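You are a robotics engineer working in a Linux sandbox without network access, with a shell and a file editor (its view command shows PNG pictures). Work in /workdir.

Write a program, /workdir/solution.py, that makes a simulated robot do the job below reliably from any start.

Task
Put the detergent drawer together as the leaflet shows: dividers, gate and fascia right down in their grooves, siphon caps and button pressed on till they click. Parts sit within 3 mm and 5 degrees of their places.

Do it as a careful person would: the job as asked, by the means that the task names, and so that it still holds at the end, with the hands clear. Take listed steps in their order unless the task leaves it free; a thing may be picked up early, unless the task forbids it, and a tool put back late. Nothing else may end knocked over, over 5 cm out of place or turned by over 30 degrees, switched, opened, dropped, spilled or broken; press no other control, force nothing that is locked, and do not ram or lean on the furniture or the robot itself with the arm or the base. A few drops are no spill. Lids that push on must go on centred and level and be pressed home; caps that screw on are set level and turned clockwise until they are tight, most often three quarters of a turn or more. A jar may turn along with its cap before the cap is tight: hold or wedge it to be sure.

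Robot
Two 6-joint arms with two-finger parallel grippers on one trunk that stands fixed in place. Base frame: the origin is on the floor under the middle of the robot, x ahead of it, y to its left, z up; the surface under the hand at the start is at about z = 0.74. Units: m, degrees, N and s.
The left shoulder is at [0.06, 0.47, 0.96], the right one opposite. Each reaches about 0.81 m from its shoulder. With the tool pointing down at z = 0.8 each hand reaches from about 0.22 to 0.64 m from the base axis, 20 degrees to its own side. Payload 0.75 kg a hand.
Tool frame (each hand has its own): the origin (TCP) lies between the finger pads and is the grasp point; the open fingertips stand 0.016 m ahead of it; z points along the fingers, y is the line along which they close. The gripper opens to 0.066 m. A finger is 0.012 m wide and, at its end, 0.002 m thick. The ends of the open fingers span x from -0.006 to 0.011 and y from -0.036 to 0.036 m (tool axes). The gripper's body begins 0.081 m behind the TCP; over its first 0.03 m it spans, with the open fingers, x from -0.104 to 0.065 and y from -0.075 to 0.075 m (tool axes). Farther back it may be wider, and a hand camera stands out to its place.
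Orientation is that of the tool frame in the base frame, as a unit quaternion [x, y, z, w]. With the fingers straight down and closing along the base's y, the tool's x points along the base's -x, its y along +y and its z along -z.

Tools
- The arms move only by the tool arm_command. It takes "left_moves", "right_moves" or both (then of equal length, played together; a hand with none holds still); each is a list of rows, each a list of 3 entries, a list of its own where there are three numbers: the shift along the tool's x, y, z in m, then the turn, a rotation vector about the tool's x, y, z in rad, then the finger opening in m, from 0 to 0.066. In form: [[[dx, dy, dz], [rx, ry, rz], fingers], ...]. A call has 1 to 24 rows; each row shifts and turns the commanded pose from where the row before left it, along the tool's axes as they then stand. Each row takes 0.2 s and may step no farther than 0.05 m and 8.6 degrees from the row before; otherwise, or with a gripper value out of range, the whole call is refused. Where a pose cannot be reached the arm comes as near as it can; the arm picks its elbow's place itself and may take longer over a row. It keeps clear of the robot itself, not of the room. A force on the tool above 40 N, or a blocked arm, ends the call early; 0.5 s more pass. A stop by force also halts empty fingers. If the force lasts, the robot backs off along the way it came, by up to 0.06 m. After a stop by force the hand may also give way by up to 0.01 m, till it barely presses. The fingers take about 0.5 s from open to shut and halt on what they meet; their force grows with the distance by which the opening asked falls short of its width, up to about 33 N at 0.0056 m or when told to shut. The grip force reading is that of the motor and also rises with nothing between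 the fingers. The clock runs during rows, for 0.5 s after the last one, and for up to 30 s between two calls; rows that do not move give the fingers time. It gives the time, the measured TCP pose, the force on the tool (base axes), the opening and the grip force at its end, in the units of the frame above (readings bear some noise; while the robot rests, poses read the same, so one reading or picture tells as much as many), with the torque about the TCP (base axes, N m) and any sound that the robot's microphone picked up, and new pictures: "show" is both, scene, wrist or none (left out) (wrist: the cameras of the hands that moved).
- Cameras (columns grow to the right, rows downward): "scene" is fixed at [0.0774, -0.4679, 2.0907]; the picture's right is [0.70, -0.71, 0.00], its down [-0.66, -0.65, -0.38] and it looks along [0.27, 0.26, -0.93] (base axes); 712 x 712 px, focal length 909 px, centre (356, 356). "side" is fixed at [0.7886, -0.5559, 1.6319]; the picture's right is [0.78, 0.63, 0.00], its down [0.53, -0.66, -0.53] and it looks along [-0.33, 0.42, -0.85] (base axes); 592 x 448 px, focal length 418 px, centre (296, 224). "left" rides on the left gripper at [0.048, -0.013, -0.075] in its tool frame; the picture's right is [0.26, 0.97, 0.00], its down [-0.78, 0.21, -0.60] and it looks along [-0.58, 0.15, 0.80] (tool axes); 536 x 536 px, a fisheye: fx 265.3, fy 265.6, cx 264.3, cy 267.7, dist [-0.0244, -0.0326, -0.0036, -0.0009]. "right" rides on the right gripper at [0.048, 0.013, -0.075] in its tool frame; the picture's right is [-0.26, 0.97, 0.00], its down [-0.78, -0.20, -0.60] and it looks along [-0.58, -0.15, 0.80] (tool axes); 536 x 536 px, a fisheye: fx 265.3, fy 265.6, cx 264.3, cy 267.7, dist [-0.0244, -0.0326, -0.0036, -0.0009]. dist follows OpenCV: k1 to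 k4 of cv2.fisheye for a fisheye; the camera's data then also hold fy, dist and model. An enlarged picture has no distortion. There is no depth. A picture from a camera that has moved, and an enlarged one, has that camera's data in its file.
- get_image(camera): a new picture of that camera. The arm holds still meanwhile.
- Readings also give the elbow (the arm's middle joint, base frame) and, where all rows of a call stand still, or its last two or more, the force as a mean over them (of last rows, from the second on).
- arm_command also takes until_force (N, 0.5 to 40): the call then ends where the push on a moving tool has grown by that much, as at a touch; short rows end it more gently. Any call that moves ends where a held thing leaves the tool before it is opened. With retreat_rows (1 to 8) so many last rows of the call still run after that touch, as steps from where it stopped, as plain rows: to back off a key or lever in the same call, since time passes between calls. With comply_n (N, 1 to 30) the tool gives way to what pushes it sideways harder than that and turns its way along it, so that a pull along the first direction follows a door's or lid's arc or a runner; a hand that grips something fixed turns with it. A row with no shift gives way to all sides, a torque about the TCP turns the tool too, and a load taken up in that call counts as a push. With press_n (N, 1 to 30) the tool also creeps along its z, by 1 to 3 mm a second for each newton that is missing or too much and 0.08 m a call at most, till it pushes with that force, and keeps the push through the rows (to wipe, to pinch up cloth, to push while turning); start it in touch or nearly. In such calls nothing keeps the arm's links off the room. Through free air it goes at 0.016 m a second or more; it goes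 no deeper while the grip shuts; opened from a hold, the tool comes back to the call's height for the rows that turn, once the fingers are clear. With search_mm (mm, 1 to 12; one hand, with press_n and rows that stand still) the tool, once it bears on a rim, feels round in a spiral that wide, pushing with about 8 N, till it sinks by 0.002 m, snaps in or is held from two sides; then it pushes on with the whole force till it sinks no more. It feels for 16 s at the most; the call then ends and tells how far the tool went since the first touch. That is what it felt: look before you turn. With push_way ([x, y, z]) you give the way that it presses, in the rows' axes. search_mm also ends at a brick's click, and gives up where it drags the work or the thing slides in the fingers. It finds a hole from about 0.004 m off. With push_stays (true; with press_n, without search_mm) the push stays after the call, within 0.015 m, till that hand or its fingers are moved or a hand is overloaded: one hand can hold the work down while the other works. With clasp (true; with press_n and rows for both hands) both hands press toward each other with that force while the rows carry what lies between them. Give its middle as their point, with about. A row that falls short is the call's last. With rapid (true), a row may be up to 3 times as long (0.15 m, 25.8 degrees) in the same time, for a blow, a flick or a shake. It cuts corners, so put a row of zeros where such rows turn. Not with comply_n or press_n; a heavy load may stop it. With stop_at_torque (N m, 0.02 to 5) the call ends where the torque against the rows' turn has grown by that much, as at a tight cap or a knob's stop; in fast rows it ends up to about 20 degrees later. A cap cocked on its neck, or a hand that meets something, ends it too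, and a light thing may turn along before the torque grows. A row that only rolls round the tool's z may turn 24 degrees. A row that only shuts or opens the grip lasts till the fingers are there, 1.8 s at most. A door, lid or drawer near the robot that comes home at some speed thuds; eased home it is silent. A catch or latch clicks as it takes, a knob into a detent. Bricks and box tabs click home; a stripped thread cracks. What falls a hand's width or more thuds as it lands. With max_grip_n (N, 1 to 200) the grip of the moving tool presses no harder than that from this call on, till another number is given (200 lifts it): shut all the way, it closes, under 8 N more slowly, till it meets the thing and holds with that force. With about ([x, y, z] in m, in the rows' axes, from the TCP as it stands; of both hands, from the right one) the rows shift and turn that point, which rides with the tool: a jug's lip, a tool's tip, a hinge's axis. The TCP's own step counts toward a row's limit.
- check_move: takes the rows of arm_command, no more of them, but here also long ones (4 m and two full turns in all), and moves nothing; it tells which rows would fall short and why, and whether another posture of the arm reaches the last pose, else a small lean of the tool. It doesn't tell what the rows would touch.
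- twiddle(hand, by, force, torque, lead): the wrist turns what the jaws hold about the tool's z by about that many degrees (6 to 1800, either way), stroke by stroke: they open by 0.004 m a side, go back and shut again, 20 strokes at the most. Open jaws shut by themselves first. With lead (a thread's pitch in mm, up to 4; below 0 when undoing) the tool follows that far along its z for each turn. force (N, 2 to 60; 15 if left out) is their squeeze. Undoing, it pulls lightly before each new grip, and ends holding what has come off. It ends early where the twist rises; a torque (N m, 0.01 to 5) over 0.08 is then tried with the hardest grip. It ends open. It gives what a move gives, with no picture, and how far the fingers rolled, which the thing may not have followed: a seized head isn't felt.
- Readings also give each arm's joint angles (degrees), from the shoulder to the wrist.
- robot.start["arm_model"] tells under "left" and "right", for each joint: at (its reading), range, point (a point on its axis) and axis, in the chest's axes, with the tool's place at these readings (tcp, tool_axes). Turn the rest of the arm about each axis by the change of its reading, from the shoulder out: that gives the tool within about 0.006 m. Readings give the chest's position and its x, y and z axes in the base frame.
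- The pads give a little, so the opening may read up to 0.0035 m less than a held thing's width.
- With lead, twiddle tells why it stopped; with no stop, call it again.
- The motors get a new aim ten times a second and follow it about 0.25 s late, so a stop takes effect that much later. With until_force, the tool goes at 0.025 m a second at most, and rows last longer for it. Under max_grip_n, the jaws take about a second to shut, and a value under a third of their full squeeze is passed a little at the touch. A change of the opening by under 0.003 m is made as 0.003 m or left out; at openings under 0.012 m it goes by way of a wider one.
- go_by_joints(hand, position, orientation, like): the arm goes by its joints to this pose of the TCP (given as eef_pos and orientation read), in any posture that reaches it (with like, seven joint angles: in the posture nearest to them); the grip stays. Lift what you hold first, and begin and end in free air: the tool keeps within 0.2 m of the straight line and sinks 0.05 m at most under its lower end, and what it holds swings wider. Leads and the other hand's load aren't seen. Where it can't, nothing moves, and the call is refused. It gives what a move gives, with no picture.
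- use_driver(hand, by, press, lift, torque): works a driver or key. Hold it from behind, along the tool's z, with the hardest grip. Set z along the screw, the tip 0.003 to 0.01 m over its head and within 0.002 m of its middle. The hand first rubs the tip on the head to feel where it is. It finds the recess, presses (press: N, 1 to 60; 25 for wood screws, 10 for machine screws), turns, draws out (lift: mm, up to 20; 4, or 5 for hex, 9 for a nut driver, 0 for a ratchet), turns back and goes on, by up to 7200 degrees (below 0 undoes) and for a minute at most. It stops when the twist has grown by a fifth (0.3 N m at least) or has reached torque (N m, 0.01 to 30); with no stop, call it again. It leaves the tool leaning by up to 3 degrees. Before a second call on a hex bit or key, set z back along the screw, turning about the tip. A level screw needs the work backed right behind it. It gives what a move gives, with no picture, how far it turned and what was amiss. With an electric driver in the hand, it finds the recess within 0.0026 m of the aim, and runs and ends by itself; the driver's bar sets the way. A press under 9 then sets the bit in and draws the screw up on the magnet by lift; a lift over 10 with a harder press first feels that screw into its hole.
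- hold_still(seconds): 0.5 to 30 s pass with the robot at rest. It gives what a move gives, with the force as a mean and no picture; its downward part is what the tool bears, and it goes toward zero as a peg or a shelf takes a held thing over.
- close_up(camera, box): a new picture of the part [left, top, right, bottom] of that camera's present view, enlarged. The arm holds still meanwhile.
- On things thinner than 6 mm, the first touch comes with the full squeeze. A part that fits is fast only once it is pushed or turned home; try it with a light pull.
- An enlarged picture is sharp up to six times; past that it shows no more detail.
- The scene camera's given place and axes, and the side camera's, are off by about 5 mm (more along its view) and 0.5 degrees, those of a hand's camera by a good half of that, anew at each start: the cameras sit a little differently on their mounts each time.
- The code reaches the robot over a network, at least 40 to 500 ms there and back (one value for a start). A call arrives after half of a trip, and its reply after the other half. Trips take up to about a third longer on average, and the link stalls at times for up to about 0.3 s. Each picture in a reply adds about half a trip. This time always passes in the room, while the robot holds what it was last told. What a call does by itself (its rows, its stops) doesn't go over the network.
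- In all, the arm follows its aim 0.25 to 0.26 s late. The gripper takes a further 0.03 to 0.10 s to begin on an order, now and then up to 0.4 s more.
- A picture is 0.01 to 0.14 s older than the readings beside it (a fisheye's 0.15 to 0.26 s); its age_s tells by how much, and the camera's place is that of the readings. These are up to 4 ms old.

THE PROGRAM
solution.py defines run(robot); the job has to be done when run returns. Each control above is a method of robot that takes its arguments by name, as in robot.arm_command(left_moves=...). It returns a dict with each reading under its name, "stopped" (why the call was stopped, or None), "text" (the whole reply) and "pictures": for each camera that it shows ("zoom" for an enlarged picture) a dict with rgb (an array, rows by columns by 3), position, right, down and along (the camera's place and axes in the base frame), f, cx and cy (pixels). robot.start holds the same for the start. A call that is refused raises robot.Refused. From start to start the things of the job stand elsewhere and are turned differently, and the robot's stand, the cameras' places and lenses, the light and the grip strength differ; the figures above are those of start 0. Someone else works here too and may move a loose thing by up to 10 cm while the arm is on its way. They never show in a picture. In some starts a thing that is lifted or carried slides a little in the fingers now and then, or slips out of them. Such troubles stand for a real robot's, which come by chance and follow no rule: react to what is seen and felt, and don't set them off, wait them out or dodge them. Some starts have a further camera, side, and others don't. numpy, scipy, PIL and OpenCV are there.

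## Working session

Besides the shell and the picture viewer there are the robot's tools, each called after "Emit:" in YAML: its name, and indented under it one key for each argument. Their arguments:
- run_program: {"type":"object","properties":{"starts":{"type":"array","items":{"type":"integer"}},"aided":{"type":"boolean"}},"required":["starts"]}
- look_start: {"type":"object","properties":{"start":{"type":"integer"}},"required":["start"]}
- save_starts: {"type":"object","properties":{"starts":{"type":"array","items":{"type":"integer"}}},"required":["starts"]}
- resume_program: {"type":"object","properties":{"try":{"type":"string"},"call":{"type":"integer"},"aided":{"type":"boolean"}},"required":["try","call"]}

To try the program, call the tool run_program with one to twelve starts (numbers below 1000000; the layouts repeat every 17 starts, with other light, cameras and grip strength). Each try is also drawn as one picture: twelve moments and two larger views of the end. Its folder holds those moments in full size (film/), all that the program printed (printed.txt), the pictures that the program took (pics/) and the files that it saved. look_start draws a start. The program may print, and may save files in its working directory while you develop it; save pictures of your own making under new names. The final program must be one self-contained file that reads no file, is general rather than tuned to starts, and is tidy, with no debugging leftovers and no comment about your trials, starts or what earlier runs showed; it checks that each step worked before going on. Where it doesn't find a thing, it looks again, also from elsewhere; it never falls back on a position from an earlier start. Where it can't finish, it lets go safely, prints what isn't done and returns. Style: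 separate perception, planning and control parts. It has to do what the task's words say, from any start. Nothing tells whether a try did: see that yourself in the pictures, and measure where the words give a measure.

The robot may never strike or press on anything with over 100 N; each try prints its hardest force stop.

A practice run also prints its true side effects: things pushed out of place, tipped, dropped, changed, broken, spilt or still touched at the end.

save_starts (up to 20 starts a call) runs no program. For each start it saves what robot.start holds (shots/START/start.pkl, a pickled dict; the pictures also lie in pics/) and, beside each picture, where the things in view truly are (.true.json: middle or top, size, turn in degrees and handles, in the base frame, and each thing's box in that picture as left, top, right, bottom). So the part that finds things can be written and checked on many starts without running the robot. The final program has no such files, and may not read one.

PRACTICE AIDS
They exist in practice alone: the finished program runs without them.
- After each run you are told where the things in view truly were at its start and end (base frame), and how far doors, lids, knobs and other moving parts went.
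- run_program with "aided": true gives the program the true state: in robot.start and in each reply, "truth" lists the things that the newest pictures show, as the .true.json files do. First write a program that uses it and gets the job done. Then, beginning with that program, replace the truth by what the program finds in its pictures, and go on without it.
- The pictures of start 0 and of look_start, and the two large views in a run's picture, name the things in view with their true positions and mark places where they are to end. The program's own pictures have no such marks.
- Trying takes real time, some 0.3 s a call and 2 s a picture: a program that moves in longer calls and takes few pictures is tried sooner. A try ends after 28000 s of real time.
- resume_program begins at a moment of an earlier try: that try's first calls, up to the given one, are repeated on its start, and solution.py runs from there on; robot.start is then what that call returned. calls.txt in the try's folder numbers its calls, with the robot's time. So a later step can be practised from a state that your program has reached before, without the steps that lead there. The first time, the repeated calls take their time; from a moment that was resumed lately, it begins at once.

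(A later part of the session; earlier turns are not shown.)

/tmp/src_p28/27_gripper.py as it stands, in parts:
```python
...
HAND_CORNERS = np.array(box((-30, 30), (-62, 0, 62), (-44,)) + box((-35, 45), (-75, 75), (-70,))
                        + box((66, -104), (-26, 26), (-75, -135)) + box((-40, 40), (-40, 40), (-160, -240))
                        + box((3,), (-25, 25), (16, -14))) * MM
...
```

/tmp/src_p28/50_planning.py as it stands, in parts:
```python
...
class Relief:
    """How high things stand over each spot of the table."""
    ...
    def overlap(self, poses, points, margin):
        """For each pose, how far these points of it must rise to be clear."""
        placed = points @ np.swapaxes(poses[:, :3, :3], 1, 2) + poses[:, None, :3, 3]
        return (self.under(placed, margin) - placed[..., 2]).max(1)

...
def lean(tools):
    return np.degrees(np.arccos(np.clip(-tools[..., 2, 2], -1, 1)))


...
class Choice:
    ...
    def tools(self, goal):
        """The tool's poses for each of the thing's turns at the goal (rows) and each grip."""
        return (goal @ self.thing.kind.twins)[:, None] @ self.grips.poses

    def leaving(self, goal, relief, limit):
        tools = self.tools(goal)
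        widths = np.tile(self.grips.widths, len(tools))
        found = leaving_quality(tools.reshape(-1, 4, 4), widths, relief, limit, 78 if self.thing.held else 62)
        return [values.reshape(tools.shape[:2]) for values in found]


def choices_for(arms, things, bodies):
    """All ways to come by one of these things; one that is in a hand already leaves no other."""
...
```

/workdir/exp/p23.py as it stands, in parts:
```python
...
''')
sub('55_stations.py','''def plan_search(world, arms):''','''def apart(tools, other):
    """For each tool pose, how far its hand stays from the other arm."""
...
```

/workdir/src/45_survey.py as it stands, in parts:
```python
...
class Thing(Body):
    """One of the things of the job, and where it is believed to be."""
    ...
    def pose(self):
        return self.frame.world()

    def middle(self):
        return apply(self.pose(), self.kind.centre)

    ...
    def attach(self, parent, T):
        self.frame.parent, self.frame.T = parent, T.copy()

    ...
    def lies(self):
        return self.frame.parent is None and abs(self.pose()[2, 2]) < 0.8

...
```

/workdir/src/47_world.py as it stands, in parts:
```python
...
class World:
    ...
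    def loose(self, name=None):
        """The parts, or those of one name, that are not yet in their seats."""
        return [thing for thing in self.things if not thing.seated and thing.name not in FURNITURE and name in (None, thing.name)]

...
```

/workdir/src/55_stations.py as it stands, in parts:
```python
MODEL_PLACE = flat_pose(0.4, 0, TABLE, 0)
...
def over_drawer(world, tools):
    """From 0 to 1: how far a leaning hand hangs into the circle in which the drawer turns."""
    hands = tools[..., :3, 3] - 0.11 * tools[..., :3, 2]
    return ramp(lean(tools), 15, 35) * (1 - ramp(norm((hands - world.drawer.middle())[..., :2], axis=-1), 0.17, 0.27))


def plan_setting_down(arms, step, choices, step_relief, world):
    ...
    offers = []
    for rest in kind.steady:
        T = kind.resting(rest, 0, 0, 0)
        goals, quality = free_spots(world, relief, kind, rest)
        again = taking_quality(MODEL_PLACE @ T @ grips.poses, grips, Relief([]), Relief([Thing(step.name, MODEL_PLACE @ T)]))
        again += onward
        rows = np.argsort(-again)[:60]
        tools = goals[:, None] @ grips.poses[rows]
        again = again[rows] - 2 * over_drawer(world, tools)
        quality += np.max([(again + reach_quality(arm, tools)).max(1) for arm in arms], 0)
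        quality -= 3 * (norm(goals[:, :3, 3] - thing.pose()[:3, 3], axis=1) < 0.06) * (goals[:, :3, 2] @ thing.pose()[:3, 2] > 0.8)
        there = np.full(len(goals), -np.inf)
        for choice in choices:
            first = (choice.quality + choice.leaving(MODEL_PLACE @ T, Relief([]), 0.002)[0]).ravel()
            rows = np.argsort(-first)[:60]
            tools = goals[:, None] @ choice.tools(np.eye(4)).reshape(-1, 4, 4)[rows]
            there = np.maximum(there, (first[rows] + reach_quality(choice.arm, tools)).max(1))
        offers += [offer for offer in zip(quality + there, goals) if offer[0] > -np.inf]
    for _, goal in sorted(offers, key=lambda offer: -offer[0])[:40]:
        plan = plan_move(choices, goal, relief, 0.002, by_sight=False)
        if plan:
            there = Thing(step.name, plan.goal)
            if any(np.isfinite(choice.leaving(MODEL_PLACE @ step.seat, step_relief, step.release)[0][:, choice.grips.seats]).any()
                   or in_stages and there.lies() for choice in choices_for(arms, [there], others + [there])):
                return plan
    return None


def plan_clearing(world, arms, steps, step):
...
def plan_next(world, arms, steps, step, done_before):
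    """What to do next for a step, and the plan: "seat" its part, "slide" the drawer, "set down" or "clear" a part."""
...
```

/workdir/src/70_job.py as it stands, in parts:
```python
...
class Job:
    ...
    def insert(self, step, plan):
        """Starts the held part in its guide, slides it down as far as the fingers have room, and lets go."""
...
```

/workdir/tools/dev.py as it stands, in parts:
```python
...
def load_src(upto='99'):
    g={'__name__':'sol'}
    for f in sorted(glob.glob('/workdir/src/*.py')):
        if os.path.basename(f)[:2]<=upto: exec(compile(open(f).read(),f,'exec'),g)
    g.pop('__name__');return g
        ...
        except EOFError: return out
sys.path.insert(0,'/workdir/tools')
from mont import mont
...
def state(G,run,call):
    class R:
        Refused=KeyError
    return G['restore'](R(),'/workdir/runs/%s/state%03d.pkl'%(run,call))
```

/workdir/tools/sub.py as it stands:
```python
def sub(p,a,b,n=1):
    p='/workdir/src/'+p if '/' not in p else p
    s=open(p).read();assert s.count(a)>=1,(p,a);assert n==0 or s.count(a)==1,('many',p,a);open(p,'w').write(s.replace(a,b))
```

```bash
cd /workdir; cat src/50_planning.py; cat exp/drop1.py exp/drop2.py
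```

```text
# ======================================================================================
# Planning
# ======================================================================================

class Relief:
    """How high things stand over each spot of the table."""

    LOW, SHAPE = np.array([-0.1, -0.9]), (1100, 1700)

    def __init__(self, bodies):
        self.bodies, self.height = bodies, np.full(self.SHAPE, TABLE, np.float32)
        for body in bodies:
            for solid in body.solids:
                self._add(solid, body.frame.world())
        self._grown = {}

    def _add(self, solid, T):
        corners = (apply(T, solid.corners)[:, :2] - self.LOW) / MM
        low = np.clip(np.floor(corners.min(0)), 0, self.SHAPE).astype(int)
        high = np.clip(np.ceil(corners.max(0)) + 1, 0, self.SHAPE).astype(int)
        spots = np.moveaxis(np.mgrid[low[0]:high[0], low[1]:high[1]], 0, -1) * MM + self.LOW
        normals = solid.normals @ T[:3, :3].T
        room = solid.offsets + normals @ T[:3, 3] - spots @ normals[:, :2].T
        slope = np.where(np.abs(normals[:, 2]) < 1e-6, 1e-6, normals[:, 2])
        top, bottom = (room / slope)[..., slope > 0].min(-1), (room / slope)[..., slope < 0].max(-1)
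        patch = self.height[low[0]:high[0], low[1]:high[1]]
        patch[:] = np.where(top >= bottom, np.maximum(patch, top), patch)

    def under(self, points, margin):
        """The greatest height within so many millimetres of each point."""
        if margin not in self._grown:
            disc = cv2.getStructuringElement(cv2.MORPH_ELLIPSE, (2 * margin + 1,) * 2)
            self._grown[margin] = cv2.dilate(self.height, disc)
        cells = np.clip(np.rint((points[..., :2] - self.LOW) / MM).astype(int), 0, np.array(self.SHAPE) - 1)
        return self._grown[margin][cells[..., 0], cells[..., 1]]

    def overlap(self, poses, points, margin):
        """For each pose, how far these points of it must rise to be clear."""
        placed = points @ np.swapaxes(poses[:, :3, :3], 1, 2) + poses[:, None, :3, 3]
        return (self.under(placed, margin) - placed[..., 2]).max(1)

    def rise(self, tools, openings, margin):
        """For each tool pose, how far the gripper must rise to be clear, by a margin in millimetres."""
        gaps = np.broadcast_to(openings, len(tools))[:, None, None] / 2 * FINGER_SIDES[:, None] * Y
        return np.maximum(self.overlap(tools, FINGER_POINTS + gaps, margin), self.hand_rise(tools, margin))

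    def hand_rise(self, tools, margin):
        """The same for the gripper's body alone, which is less surely placed than its fingers."""
        return self.overlap(tools, HAND_POINTS, 7 + min(3 * margin, 13)) + (1 + min(2 * margin, 15)) * MM


MARGINS = (1, 2, 4)
LEAST_SLACK = 4.5
ROOM_TO_LEAVE = 0.010


def lean(tools):
    return np.degrees(np.arccos(np.clip(-tools[..., 2, 2], -1, 1)))


def trunk_clearance(arm, tools):
    """How far the hand stays from the bar in front of the trunk and from its arm's own foot."""
    x, y, z = np.moveaxis(tools[:, :3, :3] @ HAND_CORNERS.T + tools[:, :3, 3:], 1, 0)
    radius = np.hypot(x - arm.kinematics.shoulder[0], y - arm.kinematics.shoulder[1])
    bar = np.minimum(np.maximum(x - 0.185, z - 0.85), np.maximum(x - 0.13, z - 0.92))
    return np.minimum(bar, np.maximum(radius - 0.11, z - 0.95)).min(1)


def reach_quality(arm, tools):
    """From 0 for poses that the arm takes with ease, down to -inf for those out of its reach.

    Poses at which something has gone wrong before count as harder.
    """
    poses = tools.reshape(-1, 4, 4)
    quality = np.full(len(poses), -np.inf)
    slack = arm.kinematics.slack(arm.calibration.rough_joints_for(poses))
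    rows = np.flatnonzero(slack > LEAST_SLACK)
    poses = poses[rows]
    clearance = trunk_clearance(arm, poses)
    poses[:, 2, 3] += 0.05
    slack = np.minimum(slack[rows], arm.kinematics.slack(arm.calibration.rough_joints_for(poses)))
    strain = 3 * ((1 - ramp(slack, 8, 22)) ** 2 + 1 - ramp(slack, LEAST_SLACK, 8) + (1 - ramp(clearance, 0, 0.03)) ** 2)
    for snag in arm.snags:
        alike = (poses[:, :3, :3] * snag[:3, :3]).sum((1, 2)) > 1 + 2 * np.cos(np.radians(12))
        strain += 1.5 * (alike & (norm(poses[:, :3, 3] - snag[:3, 3], axis=1) < 0.05))
    quality[rows] = np.where((slack > LEAST_SLACK) & (clearance > 0), -strain, -np.inf)
    return quality.reshape(tools.shape[:-2]) - (lean(tools) / 50) ** 2


def level_enough(tools, most=62):
    return (lean(tools) < most) & (np.abs(tools[..., 2, 1]) < 0.62)


def taking_quality(tools, grips, around, with_it):
    """How freely the gripper gets to these grips; around is the relief without the thing."""
    quality = np.full(len(tools), -np.inf)
    rows = np.flatnonzero(level_enough(tools))
    for margin in MARGINS:
        if len(rows):
            wide = grips.widths[rows] + grips.rooms[rows]
            rise = np.maximum(with_it.rise(tools[rows], wide, margin), around.rise(tools[rows], grips.widths[rows], margin))
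            rows = rows[rise < 0.0007]
            quality[rows] = -2.0 / margin
    return quality - grips.penalties - 4 * np.abs(tools[:, 2, 1])


def leaving_quality(tools, widths, around, limit, most_lean=62):
    """How freely the gripper can let go at these poses or at most limit above them, and how far above."""
    quality, height = np.full(len(tools), -np.inf), np.zeros(len(tools))
    rows = np.flatnonzero(level_enough(tools, most_lean))
    for margin in MARGINS:
        if len(rows):
            rise = np.max([around.rise(tools[rows], widths[rows] + room, margin) for room in (0, ROOM_TO_LEAVE)], 0)
            rows, rise = rows[rise < limit], np.maximum(rise[rise < limit], 0)
            value = -2.0 / margin - 1.5 * rise / limit
            better = value > quality[rows]
            quality[rows[better]], height[rows[better]] = value[better], rise[better]
    return quality, height


def sight_quality(arm, name, grips):
    """How well the hand's camera sees the foot of a thing held so.

    The fascia hides its channels from the front, and the button its stem from above.
    """
    kind = KINDS[name]
    foot = kind.corners[kind.corners[:, 2] < kind.corners[:, 2].min() + 0.007]
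    points = (foot - grips.poses[:, None, :3, 3]) @ grips.poses[:, :3, :3]
    eye, axis = arm.camera.nominal[:3, 3], arm.camera.nominal[:3, 2]
    rays = unit(points - eye)
    ahead = np.cross(rays, FINGERTIP + 0.005 * X - eye)[..., 1] < 0
    angle = np.where(ahead, np.degrees(np.arccos(rays @ axis)), 90).min(1)
    seen_from = placed(grips.poses, eye[None])[:, 0]
    hidden = {"fascia": 6 * (seen_from[:, 0] < -0.006), "button": 1.5 * ramp(unit(seen_from)[:, 2], 0.8, 0.92)}
    return np.where(grips.seats, -4 * ramp(angle, 35, 60) - hidden.get(name, 0), -np.inf)


class Choice:
    """The grips with which an arm can take a thing, or the one with which it holds it."""

    def __init__(self, arm, thing, grips, quality):
        self.arm, self.thing, self.grips, self.quality = arm, thing, grips, quality

    def tools(self, goal):
        """The tool's poses for each of the thing's turns at the goal (rows) and each grip."""
        return (goal @ self.thing.kind.twins)[:, None] @ self.grips.poses

    def leaving(self, goal, relief, limit):
        tools = self.tools(goal)
        widths = np.tile(self.grips.widths, len(tools))
        found = leaving_quality(tools.reshape(-1, 4, 4), widths, relief, limit, 78 if self.thing.held else 62)
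        return [values.reshape(tools.shape[:2]) for values in found]


def choices_for(arms, things, bodies):
    """All ways to come by one of these things; one that is in a hand already leaves no other."""
    for arm in arms:
        if arm.holds in things:
            grip = gather([(inverse(arm.holds.frame.T), arm.width + 0.001, 0.0, 0.0, arm.holds.may_seat)])
            return [Choice(arm, arm.holds, grip, np.zeros(1))]
    found, with_it = [], Relief(bodies)
    for thing in things:
        grips = GRIPS[thing.name]
        tools = thing.pose() @ grips.poses
        free = taking_quality(tools, grips, Relief([body for body in bodies if body is not thing]), with_it)
        for arm in arms:
            quality = (free + reach_quality(arm, tools)).reshape(thing.kind.turns, -1)
            usable = np.flatnonzero(quality.max(0) > -np.inf)
            rows = quality.argmax(0)[usable] * quality.shape[1] + usable
            if len(rows) and (not arm.holds or arm.holds.name == thing.name):
                found.append(Choice(arm, thing, grips[rows], quality.ravel()[rows]))
    return found


class Plan:
    """Which arm takes a thing with which grip, and where the thing is to go."""

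    def __init__(self, quality, choice, index, goal):
        self.quality, self.arm, self.thing, self.goal = quality, choice.arm, choice.thing, goal
        self.grip, self.width, self.room, _, self.seats = choice.grips[index].columns


def plan_move(choices, goal, relief, limit, by_sight=True):
    """The best way to bring one of the things to a pose, or to let it go at most limit above; or None."""
    best = None
    for choice in choices:
        quality = choice.quality + choice.leaving(goal, relief, limit)[0] + reach_quality(choice.arm, choice.tools(goal))
        if by_sight:
            quality += sight_quality(choice.arm, choice.thing.name, choice.grips)
        twin, index = np.unravel_index(quality.argmax(), quality.shape)
        if quality.max() > (best.quality if best else -np.inf):
            best = Plan(quality.max(), choice, index, goal @ choice.thing.kind.twins[twin])
    return best


def pressing_tools(arm, tops, yaws):
    """Poses that put the shut fingertips on these points, leaning away from the shoulder, and their quality."""
    outward = unit((tops - arm.kinematics.shoulder) * (1, 1, 0))
    tilts = np.radians([0, 6, 12, 18, 25, 35])
    leans = Rotation.from_rotvec((np.cross(outward, Z)[:, None] * tilts[:, None]).reshape(-1, 3)).as_matrix()
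    turns = (leans[:, None] @ np.array([rot(Z, yaw) @ DOWN for yaw in yaws])).reshape(len(tops), -1, 3, 3)
    tools = np.tile(np.eye(4), turns.shape[:2] + (1, 1))
    tools[..., :3, :3], tools[..., :3, 3] = turns, tops[:, None] - turns @ FINGERTIP
    return tools, reach_quality(arm, tools) - (lean(tools) / 12) ** 2


def plan_press(arms, thing, relief):
    """The arm and the tool's pose that best press on a thing's top; on a plate the fingertips lie across it."""
    best, top = (-np.inf, None, None), apply(thing.pose(), thing.kind.top)
    across = thing.pose()[:3, 1] * (thing.name not in ("cap", "button"))
    for arm in arms:
        tools, quality = (a[0] for a in pressing_tools(arm, top[None] + 0.003 * Z, ALL_ROUND))
        quality -= 300 * np.maximum(relief.rise(tools, 0, 3), 0) + np.abs(tools[:, 2, 1])
        quality -= 0.1 * np.abs(arm.kinematics.solve(tools) - arm.q).sum(1)
        quality += 2 * np.abs(tools[:, :3, 0] @ across)
        if quality.max() > best[0]:
            best = quality.max(), arm, tools[quality.argmax()]
    if not best[1]:
        raise Trouble("the %s is out of reach" % thing.name)
    return best[1:]


def plan_way(arm, goal, relief):
    """Joint postures that take the tool, and what it holds, up, across and down to a pose."""
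    def postures(a, b):
        count = int(np.abs((b - a) / np.radians([6, 5, 6, 7, 7, 7.5])).max()) + 1
        return [a + (b - a) * (k + 1) / count for k in range(count)]

    def upright(a, b):
        count = int(abs(b[2, 3] - a[2, 3]) / 0.02) + 1
        return [arm.calibration.joints_for(between(a, b, (k + 1) / count)) for k in range(count)]

    start, best = arm.tool(), (-np.inf, None)
    lowest = min(start[2, 3], goal[2, 3])
    for height in np.arange(lowest, max(TABLE + 0.3, lowest + 0.01), 0.02):
        first, last = (shifted(T, Z * max(height - T[2, 3], 0)) for T in (start, goal))
        across = postures(arm.calibration.joints_for(first), arm.calibration.joints_for(last))
        tools = np.array([first] + [arm.calibration.true_pose(q) for q in across])
        tools = np.array([between(a, b, share) for a, b in zip(tools, tools[1:]) for share in (0, 0.5)] + [last])
        rise = relief.rise(tools, arm.opening, 14)
        if arm.holds:
            rise = np.maximum(rise, relief.overlap(tools @ arm.holds.frame.T, arm.holds.kind.skin, 14))
        way = upright(start, first) * int(height > start[2, 3]) + across + upright(last, goal) * int(height > goal[2, 3])
        best = max(best, (-rise.max() - 10 * (not arm.can_follow(way)), way), key=lambda offer: offer[0])
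        if best[0] > 0.025:
            break
    return best[1]
"""re-survey offline after a trouble checkpoint, then plan: drop1.py RUN:call ..."""
import sys,time;sys.path.insert(0,'tools')
from dev import *
G=load_src();globals().update(G)
def desc(t):
    T=t.pose();return '%s mid %s up %s yaw %.0f score %.2f'%(t.name,t.middle().round(3),T[2,:3].round(2),heading(T[:3,1]),t.score)
for a in sys.argv[1:]:
    run,call=a.split(':');call=int(call)
    J,ex=state(G,run,call);w=J.world
    for arm in J.arms:
        if arm.holds: arm.holds.grip=None;arm.holds=None
        arm.snags=[]
    R=Replay('runs/'+run,call);w.camera.robot=R
    t0=time.time();w.survey([s.name for s in J.steps]);print(a,'survey',round(time.time()-t0))
    step=[s for s in J.steps if not s.done][0]
    for t in w.loose(step.name): print('  ',desc(t))
    done=[]
    try:
        while len(done)<10:
            what,plan=plan_next(w,J.arms,J.steps,step,done);done.append(what);t=plan.thing
            print('  ',what,t.name,plan.arm.side,round(plan.quality,1),'lean',lean(t.pose()@plan.grip).round(),lean(plan.goal@plan.grip).round(),plan.goal[:3,3],plan.goal[2,:3].round(1))
            if what=='slide': t.frame.T=plan.goal
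            elif what!='seat': t.attach(None,plan.goal)
            else: break
    except Trouble as e: print('  FAIL',e)
"""re-survey offline after a trouble checkpoint; draws it: drop2.py RUN:call[:zoom] ..."""
import sys,time;sys.path.insert(0,'tools')
from dev import *
G=load_src();globals().update(G)
def desc(t):
    T=t.pose();return '%s mid %s up %s yaw %.0f score %.2f'%(t.name,t.middle().round(3),T[2,:3].round(2),heading(T[:3,1]),t.score)
ims=[]
for a in sys.argv[1:]:
    run,call,*z=a.split(':');call=int(call)
    J,ex=state(G,run,call);w=J.world
    for arm in J.arms:
        if arm.holds: arm.holds.grip=None;arm.holds=None
    w.__dict__.setdefault('phantoms',[])
    R=Replay('runs/'+run,call);w.camera.robot=R
    views=[];v0=w.camera.view
    def view(*a): views.append(v0(*a));return views[-1]
    w.camera.view=view
    if os.environ.get('V'): G['note']=lambda *a:print('     ',*a)
    t0=time.time();w.survey([s.name for s in J.steps],*map(int,z));print(a,'survey',round(time.time()-t0))
    for t in w.things:
        if not t.seated and (t.name in ('leaflet','fascia','long divider','drawer') or os.environ.get('A')): print('  ',desc(t))
    v=views[0];im=draw(v,lay_out([v],w.things,[],7,0.001))
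    px=np.vstack([v.project(t.corners()) for t in w.things if t.name!='leaflet']);lo=np.maximum(px.min(0)-60,0).astype(int);hi=(px.max(0)+60).astype(int)
    im=im[lo[1]:hi[1],lo[0]:hi[0]];k=1500/im.shape[1];ims.append(cv2.resize(im,(1500,int(im.shape[0]*k)),interpolation=cv2.INTER_AREA))
cv2.imwrite('view/a.png',np.vstack(ims))
```

```bash
cd /workdir; cat src/25_shapes.py; cat src/27_gripper.py
```

```text
# ======================================================================================
# The things of the job (millimetres, origin under the middle of each)
# ======================================================================================

TABLE = 0.74
BOARD = 9 * MM


def solids(tone, *pieces):
    return [Solid(corners, tone) for corners in pieces]


def groove(place, foot, top):
    """Two ribs with a flared mouth; place maps (across, out from the wall, z) to the thing."""
    levels = [(foot, 1.75), (top - 3, 1.75), (top, 3.1)]
    return [[place(side * across, out, z) for z, inner in levels for across in (inner, 4.3) for out in (0, 4)]
            for side in (-1, 1)]


def drawer_shape():
    pieces = [box((-115, 115), (-58, 58), (0, 4))]
    for s in (-1, 1):
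        pieces += [box((-115, 115), (55 * s, 58 * s), (4, 48)), box((112 * s, 115 * s), (-55, 55), (4, 48)),
                   box((-115, -112), (58 * s, 63 * s), (0, 44)) + box((-114.2, -112.8), (58 * s, 61 * s), (48,)),
                   box((99 + 4.25 * s, 99 + 8 * s), (-38, -18), (4, 44)),
                   box((94.75, 103.25), (-28 + 6.3 * s, -28 + 10 * s), (4, 44))]
        pieces += groove(lambda across, out, z: (s * (112 - out), across, z), 4, 48)
    for x, s in GROOVES:
        pieces += groove(lambda across, out, z: (x + across, s * (55 - out), z), 4, 48)
    for x in POSTS:
        pieces += [lathe([(4, 6), (4, 32.8), (2.8, 34)], x, 28), lathe([(7, 4), (7, 6)], x, 28)]
    return solids("white", *pieces)


def long_divider_shape():
    pieces = [box((-111.5, 111.5), (-1.5, 1.5), (0, 44))]
    for x, s in GROOVES:
        pieces += groove(lambda across, out, z: (x + across, s * (1.5 + out), z), 0, 44)
    return solids("white", *pieces)


def fascia_shape():
    """The slab with its finger recess lies at x < 0, the channels for the drawer at x > 0."""
    arc = np.linspace(0, np.pi / 2, 5)

    def rounded(ends, xs):
        return [(x, s * (69 + 6 * np.cos(a)), 35 + t * (29 + 6 * np.sin(a)))
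                for x in xs for s in ends for t in (-1, 1) for a in arc]

    front = (-12, -4)
    pieces = [rounded((-1, 1), (-4, 0)), box(front, (-42, 42), (0, 14)), box(front, (-42, 42), (36, 70)),
              box((0, 2.8), (-50, 50), (48, 51))]
    for s in (-1, 1):
        pieces += [rounded((s,), front) + box(front, (42 * s,), (0, 70)),
                   box((0, 7), (63.3 * s, 67 * s), (0, 47)), box((3.5, 7), (58.4 * s, 63.3 * s), (0, 47))]
    return solids("white", *pieces)


def cover_shape():
    skirts = [box((12 * s, 64 * s), (23.5 * t, 25 * t), (0, 6)) for s in (-1, 1) for t in (-1, 1)]
    return (solids("blue", box((-75, 75), (-29, 29), (6, 8.3)), box((-20, 20), (-2.8, 2.8), (8.3, 21)), *skirts)
            + solids("hole", *(lathe([(12, 8), (12, 8.35)], x) for x in (-55, 55))))


def button_shape():
    arc = np.linspace(0, np.pi / 2, 4)
    octant = [(6 + 2 * np.cos(a) * np.cos(b), 9 + 2 * np.sin(a) * np.cos(b), 5 + 2 * np.sin(b)) for a in arc for b in arc]
    head = [np.multiply(point, signs) + (0, 0, 19) for point in octant for signs in box(*[(-1, 1)] * 3)]
    stem = box((-4, 4), (-6, 6), (1.5, 12)) + box((-2.8, 2.8), (-4.8, 4.8), (0,))
    return solids("orange", head, stem, *(box((x - 0.8, x + 0.8), (-7.6, 7.6), (26, 26.5)) for x in (-4, 0, 4)))


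def divider_board_shape():
    rails = [box((x + 1.9 * s, x + 7.9 * s), (y - 20, y + 20), (9, 20)) for x, y in RAILS for s in (-1, 1)]
    rails += [box(xs, (-30, 30), (9, 20)) for xs in ((-60, -51), (-82, -73))]
    return solids("wood", box((-110, 110), (-120, 120), (0, 9))) + solids("peg", *rails)


def siphon_board_shape():
    holders = [box((x - 20, x + 20), (85 + 1.9 * s, 85 + 7.9 * s), (9, 20)) for x in (-75, 75) for s in (-1, 1)]
    holders += [lathe([(3.8, 9), (3.8, 19)], x, -70, 12) for x in (-70, 0)] + [box((55, 85), (-85, -55), (9, 22))]
    return solids("wood", box((-125, 125), (-120, 120), (0, 9))) + solids("peg", *holders)


GROOVES = ((-36, 1), (38, 1), (-10, -1))
POSTS = (1, 75)
RAILS = ((5, 50), (70, 50), (38, -60))
HOLDERS = {"button": ("siphon board", [(70, -70, 10)]),
           **dict.fromkeys(("short divider", "gate"), ("divider board", [(x, y, 9) for x, y in RAILS]))}


class Kind:
    """A shape, the ways it can rest, and the turns about z that leave it the same."""

    def __init__(self, shape, rests=(), turns=1, stands=True):
        self.solids, self.tone, self.turns = shape, shape[0].tone, turns
        self.corners = np.concatenate([solid.corners for solid in shape])
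        self.corners = self.corners[ConvexHull(self.corners).vertices]
        self.centre = (self.corners.min(0) + self.corners.max(0)) / 2
        self.radius = norm(self.corners - self.centre, axis=1).max()
        self.top = self.corners[self.corners[:, 2] > self.corners[:, 2].max() - 1e-4].mean(0)
        random, sizes = np.random.default_rng(0), np.array([solid.radius ** 2 for solid in shape])
        pieces = [shape[k].corners for k in random.choice(len(shape), 500, p=sizes / sizes.sum())]
        self.skin = np.vstack([self.corners] + [random.dirichlet([1.5 / len(piece)] * len(piece)) @ piece for piece in pieces])
        self.rests = [np.eye(3)] + [rot(axis, 90) for axis in rests]
        self.steady = self.rests[0 if stands else 1:]
        self.twins = np.array([pose(rotation=rot(Z, 360 * k / turns)) for k in range(turns)])

    def resting(self, R, x, y, floor):
        """The pose, turned by R, with the middle over (x, y) and the lowest corner on the floor."""
        middle = R @ self.centre
        return pose((x - middle[0], y - middle[1], floor - (self.corners @ R[2]).min()), R)


KINDS = {
    "leaflet": Kind(solids("white", box((-210, 210), (-96, -95), (0,)) + box((-210, 210), (52, 53), (265,)))),
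    "drawer": Kind(drawer_shape()),
    "divider board": Kind(divider_board_shape()),
    "siphon board": Kind(siphon_board_shape()),
    "cover": Kind(cover_shape(), (), 2),
    "gate": Kind(solids("blue", box((-26.5, 26.5), (-1.5, 1.5), (0, 40)), box((-11, 11), (-1.5, 1.5), (40, 54))),
                 (X,), 2, stands=False),
    "cap": Kind(solids("green", lathe([(8, 0), (8, 38.5), (6.5, 40)]))
                + solids("hole", lathe([(4.5, -0.05), (4.5, 0.5)])), (Y,), 24),
    "button": Kind(button_shape(), (Y, X), 2, stands=False),
    "fascia": Kind(fascia_shape(), (Y, -Y)),
    "long divider": Kind(long_divider_shape(), (X, -X)),
    "short divider": Kind(solids("grey", box((-26.5, 26.5), (-1.5, 1.5), (0, 44))), (X,), 2, stands=False),
}
FURNITURE = ("drawer", "siphon board", "divider board", "leaflet")


class Approach:
    """How a part comes at its guide (drawer's axes).

    A plate has hardly any play, so it comes tilted: its low corner enters with room to spare,
    and a slanting descent by depth takes that corner home before the other one enters. With a
    twist, the part's lower edge shears along the drawer's rim and squares the two up.
    """

    def __init__(self, depth, low=(0, 0), tilt=0.0, twist=0.0, aside=(0, 0), slant=(0, 0), play=(0.7, 0.7)):
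        self.depth, self.play, self.tilt, self.twist = depth * MM, np.array(play) * MM, tilt, twist
        self.low, self.aside, self.way = np.r_[low, 0] * MM, np.r_[aside, 0] * MM, unit(np.r_[slant, -1.0])

    def start(self, T):
        """The part's pose as its low corner reaches the guide; T is that of a straight descent."""
        R = rot(Z, self.twist) @ rot(unit(np.cross(Z, self.low)), self.tilt)
        return shifted(turned(T, R, T[:3, 3] + self.low), self.aside)


class Step:
    """One step of the leaflet: a part, its seat in the drawer, and the approaches to choose from.

    entry is how high over its seat the part meets its guide, release how high it may be let go.
    """

    def __init__(self, name, seat, yaw, entry, release, approaches, clicks=False):
        self.name, self.seat, self.clicks = name, flat_pose(*np.array(seat) * MM, yaw), clicks
        self.entry, self.release, self.rests_at, self.approaches = entry * MM, release * MM, 0.002 * clicks, approaches
        self.thing, self.goal, self.tries, self.done = None, None, 0, False


def leaflet_steps():
    def across(name, x, side):
        return Step(name, (x, 28.25 * side, 4), 90, 44, 30, [
            Approach(7.5, (0, 26.5 * end), 5, 0, (0, -2.5 * end), (0, 0.8 * end), (0.6, 1.1)) for end in (-1, 1)])

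    return [Step("long divider", (0, 0, 4), 0, 44, 30, [
                Approach(9.5, (111.5, 0), 1.6, aside=(-2.3, 0), slant=(0.65, 0), play=(1.2, 0.75))]),
            across("short divider", -36, 1), across("short divider", 38, 1), across("gate", -10, -1),
            Step("cap", (1, 28, 6), 0, 28, 19, [Approach(6)], clicks=True),
            Step("cap", (75, 28, 6), 0, 28, 19, [Approach(6)], clicks=True),
            Step("cover", (38, 28.25, 42), 0, 6, 2, [Approach(4, (60, 0), play=(1.0, 1.1))]),
            Step("button", (99, -28, 32), 0, 12, 5, [Approach(5)], clicks=True),
            Step("fascia", (-115.25, 0, 0), 0, 48, 30, [
                Approach(13, (0, 63 * end), 4, 0.5 * end, (-1.9, 2.3 * end), (0.5, -0.52 * end), (0.5, 0.8))
                for end in (-1, 1)])]
# ======================================================================================
# The gripper, and the ways it can hold things (millimetres)
# ======================================================================================

WIDEST = 0.066
FINGERTIP = np.array([2.8, 0, 16]) * MM
PADS = np.array([2.8, 0, 9]) * MM
DOWN = np.diag([-1.0, 1.0, -1.0])


def finger_corners(side, half_gap, grown=0.0):
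    tip = box((-2.2 - grown, 7.9 + grown), (-grown, 1.65 + grown), (16 + grown,))
    root = box((-22.9 - grown, 20.2 + grown), (5.7 - grown, 27.5 + grown), (-44,))
    return [(x, side * (half_gap + y), z) for x, y, z in tip + root]


def finger_shapes(width):
    """What the fingers hide from the hand's camera."""
    half_gap = max(width / 2 / MM, 0.5) - 0.5
    roots = [box((-25, 25), (side * (half_gap + 5.5), side * (half_gap + 45)), (-65, -42)) for side in (-1, 1)]
    return solids("robot", *(finger_corners(side, half_gap, 0.7) for side in (-1, 1)), *roots)


def hand_shapes(width):
    """What a hand hides from the other one's camera."""
    fingers = [finger_corners(side, width / 2 / MM, 1.0) for side in (-1, 1)]
    return solids("robot", *fingers, *(corners for corners, _ in HAND_BOXES))


def lattice(corners, counts):
    """Points on the skin of a warped box, whose corners come in the order that box() gives."""
    shares = np.stack(np.meshgrid(*(np.linspace(0, 1, n) for n in counts), indexing="ij"), -1).reshape(-1, 3)
    shares = shares[((shares == 0) | (shares == 1)).any(1)]
    weights = [np.where(corner, shares, 1 - shares).prod(1) for corner in itertools.product((0, 1), repeat=3)]
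    return np.transpose(weights) @ np.array(corners) * MM


FINGER_POINTS = np.vstack([lattice(finger_corners(side, 0), (19, 5, 2)) for side in (-1, 1)])
FINGER_SIDES = np.repeat([-1.0, 1.0], len(FINGER_POINTS) // 2)
HAND_BOXES = [(box((-30, 30), (-62, 62), (-70, -44)), (6, 11, 2)),
              (box((-35, 45), (-75, 75), (-95, -70)), (7, 13, 2)),
              (box((45, 66), (-28, 28), (-90, -62)), (3, 6, 3)),
              (box((-104, -35), (-24, 24), (-135, -88)), (7, 5, 4)),
              (box((-40, 40), (-40, 40), (-240, -95)), (4, 4, 7))]
HAND_POINTS = np.vstack([lattice(corners, counts) for corners, counts in HAND_BOXES])
HAND_CORNERS = np.array(box((-30, 30), (-62, 0, 62), (-44,)) + box((-35, 45), (-75, 75), (-70,))
                        + box((66, -104), (-26, 26), (-75, -135)) + box((-40, 40), (-40, 40), (-160, -240))
                        + box((3,), (-25, 25), (16, -14))) * MM


def tool_turns(closing, approach, tilts):
    for tilt, y in itertools.product(tilts, (closing, -closing)):
        z = rot(closing, tilt) @ approach
        yield np.c_[np.cross(y, z), y, z]


def pinches(point, closing, width, inset=8, tilts=np.arange(-45, 46, 7.5), room=13, penalty=0.0):
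    """Grips from above whose pads meet at a point, so far in from the fingertips, leaning about the closing line."""
    return [(pose(np.array(point) * MM - R @ (FINGERTIP - Z * inset * MM), R), width * MM, room * MM, penalty, True)
            for R in tool_turns(closing, -Z, tilts)]


def nips(point, closing, width, face, room=13, penalty=1.5, seats=True):
    """Shallow grips on a thing that lies with this face up: the fingertips go no deeper than the point."""
    grips = []
    for R in tool_turns(closing, -face, (0, -30, 30, -37.5, 37.5, -45, 45, -52.5, 52.5)):
        corner = FINGERTIP - 0.005 * X * np.sign(np.round(R[:, 0] @ face, 3))
        grips.append((pose(np.array(point) * MM - R @ corner, R), width * MM, room * MM, penalty, seats))
    return grips


def round_pinches(height, closing, width, inset):
    """Grips from any side on a small thing, and less liked ones for tight spots."""
    tilts = np.arange(-90, 91, 7.5)
    return (pinches((0, 0, height), closing, width, inset, tilts)
            + pinches((0, 0, height), closing, width, inset - 2, tilts, room=7, penalty=1.2))


END_FOR_END = pose((0, 0, 0.04), rot(Y, 180))
ALL_ROUND, BY_15, STEEP = np.arange(-180, 180, 7.5), np.arange(-45, 46, 15), np.arange(30, 61, 5)
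PINCHES = {
    "drawer": [pinches((x, 56.5 * s, 38), Y, 3, tilts=BY_15) for x in (-75, 14, 75) for s in (-1, 1)]
              + [pinches((113.5 * s, y, 38), X, 3, tilts=BY_15) for y in (-28, 28) for s in (-1, 1)],
    "long divider": [pinches((x, 0, 35), Y, 3, 9, penalty=0.5 * (x != 14)) for x in (14, -56, 58)]
                    + [nips((x, 1.9 * s, 32), X, 8.6, s * Y, seats=False) for x, s in GROOVES],
    "short divider": [pinches((0, 0, 35), Y, 3, 9), pinches((14, 0, 37), Y, 3, 9, STEEP, penalty=1.5),
                      nips((0, -1.3, 33), X, 53, Y, room=11)],
    "gate": [pinches((0, 0, 42), Y, 3, 9), pinches((4, 0, 45), Y, 3, 9, STEEP, penalty=1.5),
             nips((0, -1.3, 46), X, 22, Y), nips((0, -1.3, 31), X, 53, Y, 11, 2)],
    "cap": [round_pinches(29, Y, 16, 5), pinches((0, 0, 14), Y, 16, 3, (-90, 90), 7, 2),
            pinches((0, 0, 34), Y, 16, 3, np.arange(-90, 91, 15), 7, 2), nips((-5, 0, 20), Z, 40, X, 9, 3, False),
            [(END_FOR_END @ T, width, room, 3, False) for T, width, room, *_ in pinches((0, 0, 29), Y, 16, 5, BY_15)]],
    "cover": [pinches((0, 0, 16), Y, 5.6, 4.5), pinches((0, 0, 17), Y, 5.6, 3.5, penalty=0.3)],
    "button": [round_pinches(20, Y, 22, 4.5), round_pinches(20, X, 16, 4.5),
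               nips((2, 0, 19), Y, 22, X, 8, 2), nips((0, 2, 19), X, 16, Y, 8, 2),
               nips((-4, 0, 13.2), Z, 26.5, X, 9, 3, False), nips((0, -5, 13.2), Z, 26.5, Y, 9, 3, False),
               nips((-3, 0, 2.5), Y, 12, X, 9, 3, False), nips((0, -3, 2.5), X, 8, Y, 9, 3, False)],
    "fascia": [pinches((-6, 0, 62), X, 12, 7)]
              + [nips((-5, 58.5 * s, 22), Y, 33, -X, seats=False) for s in (-1, 1)]
              + [nips((1, 62.7 * s, 30), Y, 8.6, X, seats=False) for s in (-1, 1)],
}


class Grips:
    """Tool poses in a thing's frame, the widths they hold, how much wider the fingers come to them,
    how little they are liked, and whether the thing can be put into the drawer with them."""

    def __init__(self, *columns):
        self.columns = columns
        self.poses, self.widths, self.rooms, self.penalties, self.seats = columns

    def __getitem__(self, rows):
        return Grips(*(column[rows] for column in self.columns))

    def __len__(self):
        return len(self.widths)


def gather(grips):
    return Grips(*(np.array(column) for column in zip(*grips)))


GRIPS = {name: gather((twin @ T, *rest) for twin in KINDS[name].twins for family in families for T, *rest in family)
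         for name, families in PINCHES.items()}
```

```bash
cd /workdir; cp -r src /tmp/src_p29; cat > /tmp/p30.py <<'EOF'
import sys;sys.path.insert(0,'/workdir/tools')
from sub import sub
sub('55_stations.py','''        again = again[rows] - 2 * over_drawer(world, tools)
''','''        hemmed = relief.overlap(tools.reshape(-1, 4, 4), HAND_CORNERS, 14).reshape(tools.shape[:2]) > -0.003
        again = again[rows] - 2 * over_drawer(world, tools) - 5 * hemmed
''')
sub('55_stations.py','''            there = Thing(step.name, plan.goal)
            if any(np.isfinite(choice.leaving(MODEL_PLACE @ step.seat, step_relief, step.release)[0][:, choice.grips.seats]).any()
                   or in_stages and there.lies() for choice in choices_for(arms, [there], others + [there])):
                return plan
''','''            there = Thing(step.name, plan.goal)
            for choice in choices_for(arms, [there], others + [there]):
                seated = choice.leaving(MODEL_PLACE @ step.seat, step_relief, step.release)[0][:, choice.grips.seats]
                stood_up = choice.leaving(MODEL_PLACE, Relief([]), 0.002)[0]
                if np.isfinite(seated).any() or in_stages and there.lies() and np.isfinite(stood_up).any():
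                    return plan
''')
EOF
python3 /tmp/p30.py; cat > exp/drop3.py <<'EOF'
"""plan from a checkpoint without a survey: drop3.py RUN:call ..."""
import sys,time;sys.path.insert(0,'tools')
from dev import *
G=load_src();globals().update(G)
for a in sys.argv[1:]:
    run,call=a.split(':');call=int(call)
    J,ex=state(G,run,call);w=J.world
    for arm in J.arms:
        if arm.holds: arm.holds.attach(None,arm.holds.pose());arm.holds.grip=None;arm.holds=None
        arm.snags=[]
    step=[s for s in J.steps if not s.done][0]
    for t in w.loose(step.name): print('  ',t.name,t.middle().round(3),t.pose()[2,:3].round(2))
    done=[];t0=time.time()
    try:
        while len(done)<10:
            what,plan=plan_next(w,J.arms,J.steps,step,done);done.append(what);t=plan.thing
            print('  ',what,t.name,plan.arm.side,round(plan.quality,1),'lean',lean(t.pose()@plan.grip).round(),lean(plan.goal@plan.grip).round(),plan.goal[:3,3],plan.goal[2,:3].round(1),round(time.time()-t0))
            if what=='slide': t.frame.T=plan.goal
            elif what!='seat': t.attach(None,plan.goal)
            else: break
    except Trouble as e: print('  FAIL',e)
EOF
ls runs/046_start10/state* | head -30; python3 exp/drop3.py 046_start10:287; cat tools/dev.py; cat src/05_dev.py
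```

```text
runs/046_start10/state022.pkl
runs/046_start10/state040.pkl
runs/046_start10/state1023.pkl
runs/046_start10/state1269.pkl
runs/046_start10/state1392.pkl
runs/046_start10/state1438.pkl
runs/046_start10/state1448.pkl
runs/046_start10/state1471.pkl
runs/046_start10/state1501.pkl
runs/046_start10/state1562.pkl
runs/046_start10/state1623.pkl
runs/046_start10/state1640.pkl
runs/046_start10/state1641.pkl
runs/046_start10/state287.pkl
runs/046_start10/state539.pkl
runs/046_start10/state789.pkl
   long divider [ 0.52 -0.45  0.74] [-0. -1.  0.]
   set down long divider right -2.6 lean 0.0 0.0 [ 0.61 -0.44  0.75] [ 0. -1.  0.] 10
   set down long divider right -4.7 lean 38.0 52.0 [ 0.6  -0.4   0.74] [0. 0. 1.] 21
   slide drawer left -6.8 lean 0.0 0.0 [0.39 0.03 0.74] [0. 0. 1.] 34
   seat long divider right -1.3 lean 15.0 15.0 [0.39 0.03 0.74] [0. 0. 1.] 37
import glob, json, os, sys, pickle
import numpy as np, cv2
np.set_printoptions(precision=3,suppress=True,linewidth=170)
def load_src(upto='99'):
    g={'__name__':'sol'}
    for f in sorted(glob.glob('/workdir/src/*.py')):
        if os.path.basename(f)[:2]<=upto: exec(compile(open(f).read(),f,'exec'),g)
    g.pop('__name__');return g
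def pic(path):
    d=json.load(open(path[:-4]+'.json'));d['rgb']=cv2.imread(path)[:,:,::-1].copy();d['path']=path
    return d
def campose(p):
    T=np.eye(4);R=np.c_[p['right'],p['down'],p['along']];u,_,v=np.linalg.svd(R);T[:3,:3]=u@v;T[:3,3]=p['position'];return T
def draw(view,groups,scale=1,crop=None):
    im=cv2.resize(view.rgb[:,:,::-1],None,fx=scale,fy=scale,interpolation=cv2.INTER_CUBIC)
    for g in groups:
        if g.view is not view: continue
        T=g.body.frame.world();px=view.project(g.points@T[:3,:3].T+T[:3,3]);s=g.support(1.2*g.pitch)
        for p,q in zip(px,s):
            c=(0,200,0) if q>0.4 else (0,0,255)
            cv2.circle(im,tuple(int(v) for v in ((p+0.5)*scale-0.5)*16),int(16*max(1,scale*0.6)),c,-1,cv2.LINE_AA,4)
    return im
def readlog(run):
    out=[];f=open(run+'/log.pkl','rb')
    while True:
        try: out.append(pickle.load(f))
        except EOFError: return out
sys.path.insert(0,'/workdir/tools')
from mont import mont
def looks(run,detail=False):
    """yield (n, record, picture) for each stored look"""
    L=readlog(run);files=sorted(glob.glob(run+'/pics/*_zoom.png'),key=lambda f:int(os.path.basename(f).split('_')[0]))
    off=len(open(run+'/calls.txt').readlines())-(len(L)-1);zooms=[i+off for i,e in enumerate(L) if e[0]=='close_up'];files=files[-len(zooms):]
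    for f in sorted(glob.glob(run+'/look*.pkl')):
        d=pickle.load(open(f,'rb'));two=os.path.exists(f[:-4]+'d.jpg')
        if d['call'] in zooms and len(files)==len(zooms) and (two or not detail): yield int(f[-7:-4]),d,files[zooms.index(d['call'])-(two and not detail)]
class Replay:
    """fake robot that hands out the stored pictures of a run from a call on"""
    Refused=KeyError
    def __init__(s,run,call):
        s.L=readlog(run);s.i=call;s.start=s.L[0][2]
        zf=sorted(glob.glob(run+'/pics/*_zoom.png'),key=lambda f:int(os.path.basename(f).split('_')[0]))
        sf=sorted(glob.glob(run+'/pics/*_scene.png'),key=lambda f:int(os.path.basename(f).split('_')[0]))
        zi=[i for i,e in enumerate(s.L) if e[0]=='close_up'];si=[i for i,e in enumerate(s.L) if e[0]=='get_image']
        s.files=dict(zip(zi[::-1],zf[::-1]));s.files.update(zip(si[::-1],sf[::-1]));s.surveys=si
    def nxt(s,name,key):
        s.i+=1
        while s.L[s.i][0]!=name: s.i+=1
        r=dict(s.L[s.i][2]);p=dict(r['pictures'][key]);p['rgb']=cv2.imread(s.files[s.i])[:,:,::-1].copy();r['pictures']={key:p};return r
    def get_image(s,camera): return s.nxt('get_image',camera)
    def close_up(s,camera,box): return s.nxt('close_up','zoom')
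def state(G,run,call):
    class R:
        Refused=KeyError
    return G['restore'](R(),'/workdir/runs/%s/state%03d.pkl'%(run,call))
import pickle as _pickle, time as _time  #DEV
np.set_printoptions(precision=2, suppress=True, linewidth=200)  #DEV
_dev = dict(n=0, calls=0, f=None, on=False, t=0)  #DEV
def note(*words):  #DEV
    if _dev['on']:  #DEV
        _dev['f'] = _dev['f'] or open('notes.txt', 'w')  #DEV
        print('[%d %ds]' % (_dev['calls'], _dev['t']), *words, file=_dev['f'], flush=True)  #DEV
def show(views, outcome, arm, seen):  #DEV
    if not _dev['on']: return  #DEV
    _dev['n'] += 1  #DEV
    for view, tag in zip(views, ('', 'd', 'e')):  #DEV
        k = 1.5 if view.size[0] < 800 else 1  #DEV
        im = cv2.resize(np.clip(view.rgb[:, :, ::-1], 0, 255).astype(np.uint8), None, fx=k, fy=k, interpolation=cv2.INTER_CUBIC)  #DEV
        for g in outcome.groups:  #DEV
            for p, q in zip(view.project(apply(g.body.frame.world(), g.points)), g.support(1.2 * g.pitch)) if g.view is view else ():  #DEV
                cv2.circle(im, tuple(int(v) for v in ((p + 0.5) * k - 0.5) * 16), 18, (0, 200, 0) if q > 0.4 else (0, 0, 255), -1, cv2.LINE_AA, 4)  #DEV
        cv2.putText(im, '%d c%d' % (_dev['n'], _dev['calls']), (5, 25), 0, 0.9, (255, 0, 255), 2)  #DEV
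        cv2.imwrite('look%03d%s.jpg' % (_dev['n'], tag), im)  #DEV
    _pickle.dump(dict(call=_dev['calls'], things=[(t.name, t.pose(), t.held, t.seated) for t in seen], camera=view.frame.world(), tool=arm and arm.tool(), width=arm and arm.width, f=view.f, centre=view.centre), open('look%03d.pkl' % _dev['n'], 'wb'))  #DEV
    note('look', _dev['n'], arm and difference(arm.frame.expected, arm.frame.T) / MM_DEG, ' '.join('%s:%.2f' % (t.name[:5], t.score) for t in seen if outcome.amount(t) > 8))  #DEV
class Log:  #DEV
    def __init__(s, robot):  #DEV
        s.r = robot; s.start = robot.start; s.Refused = robot.Refused; s.f = open('log.pkl', 'wb'); _dev['on'] = True  #DEV
        s.dump('start', {}, robot.start)  #DEV
    def dump(s, name, kw, r):  #DEV
        d = dict(r); d['pictures'] = {k: {a: b for a, b in v.items() if a != 'rgb'} for k, v in r.get('pictures', {}).items()}  #DEV
        _pickle.dump((name, kw, d, _time.time()), s.f); s.f.flush(); _dev['t'] = r.get('time', _dev['t'])  #DEV
    def __getattr__(s, name):  #DEV
        def f(**kw):  #DEV
            r = getattr(s.r, name)(**kw); _dev['calls'] += 1; s.dump(name, kw, r)  #DEV
            return r  #DEV
        return f  #DEV
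def checkpoint(job, label='', **extra):  #DEV
    if not _dev['on']: return  #DEV
    class P(_pickle.Pickler):  #DEV
        def persistent_id(s, o):  #DEV
            if isinstance(o, Log): return ('robot', 0)  #DEV
            if isinstance(o, type) and globals().get(o.__name__) is o and o.__module__ == Log.__module__: return ('class', o.__name__)  #DEV
            if isinstance(o, Kind): return ('kind', [k for k, v in KINDS.items() if v is o][0])  #DEV
            if isinstance(o, list):  #DEV
                for k, v in KINDS.items():  #DEV
                    if v.solids is o: return ('solids', k)  #DEV
    with open('state%03d.pkl' % _dev['calls'], 'wb') as f: P(f, 2).dump((job, extra, _dev['calls'], _dev['n']))  #DEV
    note('checkpoint', label)  #DEV
def restore(robot, path):  #DEV
    class U(_pickle.Unpickler):  #DEV
        def persistent_load(s, p):  #DEV
            return robot if p[0] == 'robot' else globals().get(p[1], Job) if p[0] == 'class' else KINDS[p[1]] if p[0] == 'kind' else KINDS[p[1]].solids  #DEV
    job, extra, _dev['calls'], _dev['n'] = U(open(path, 'rb')).load()  #DEV
    return job, extra  #DEV
```

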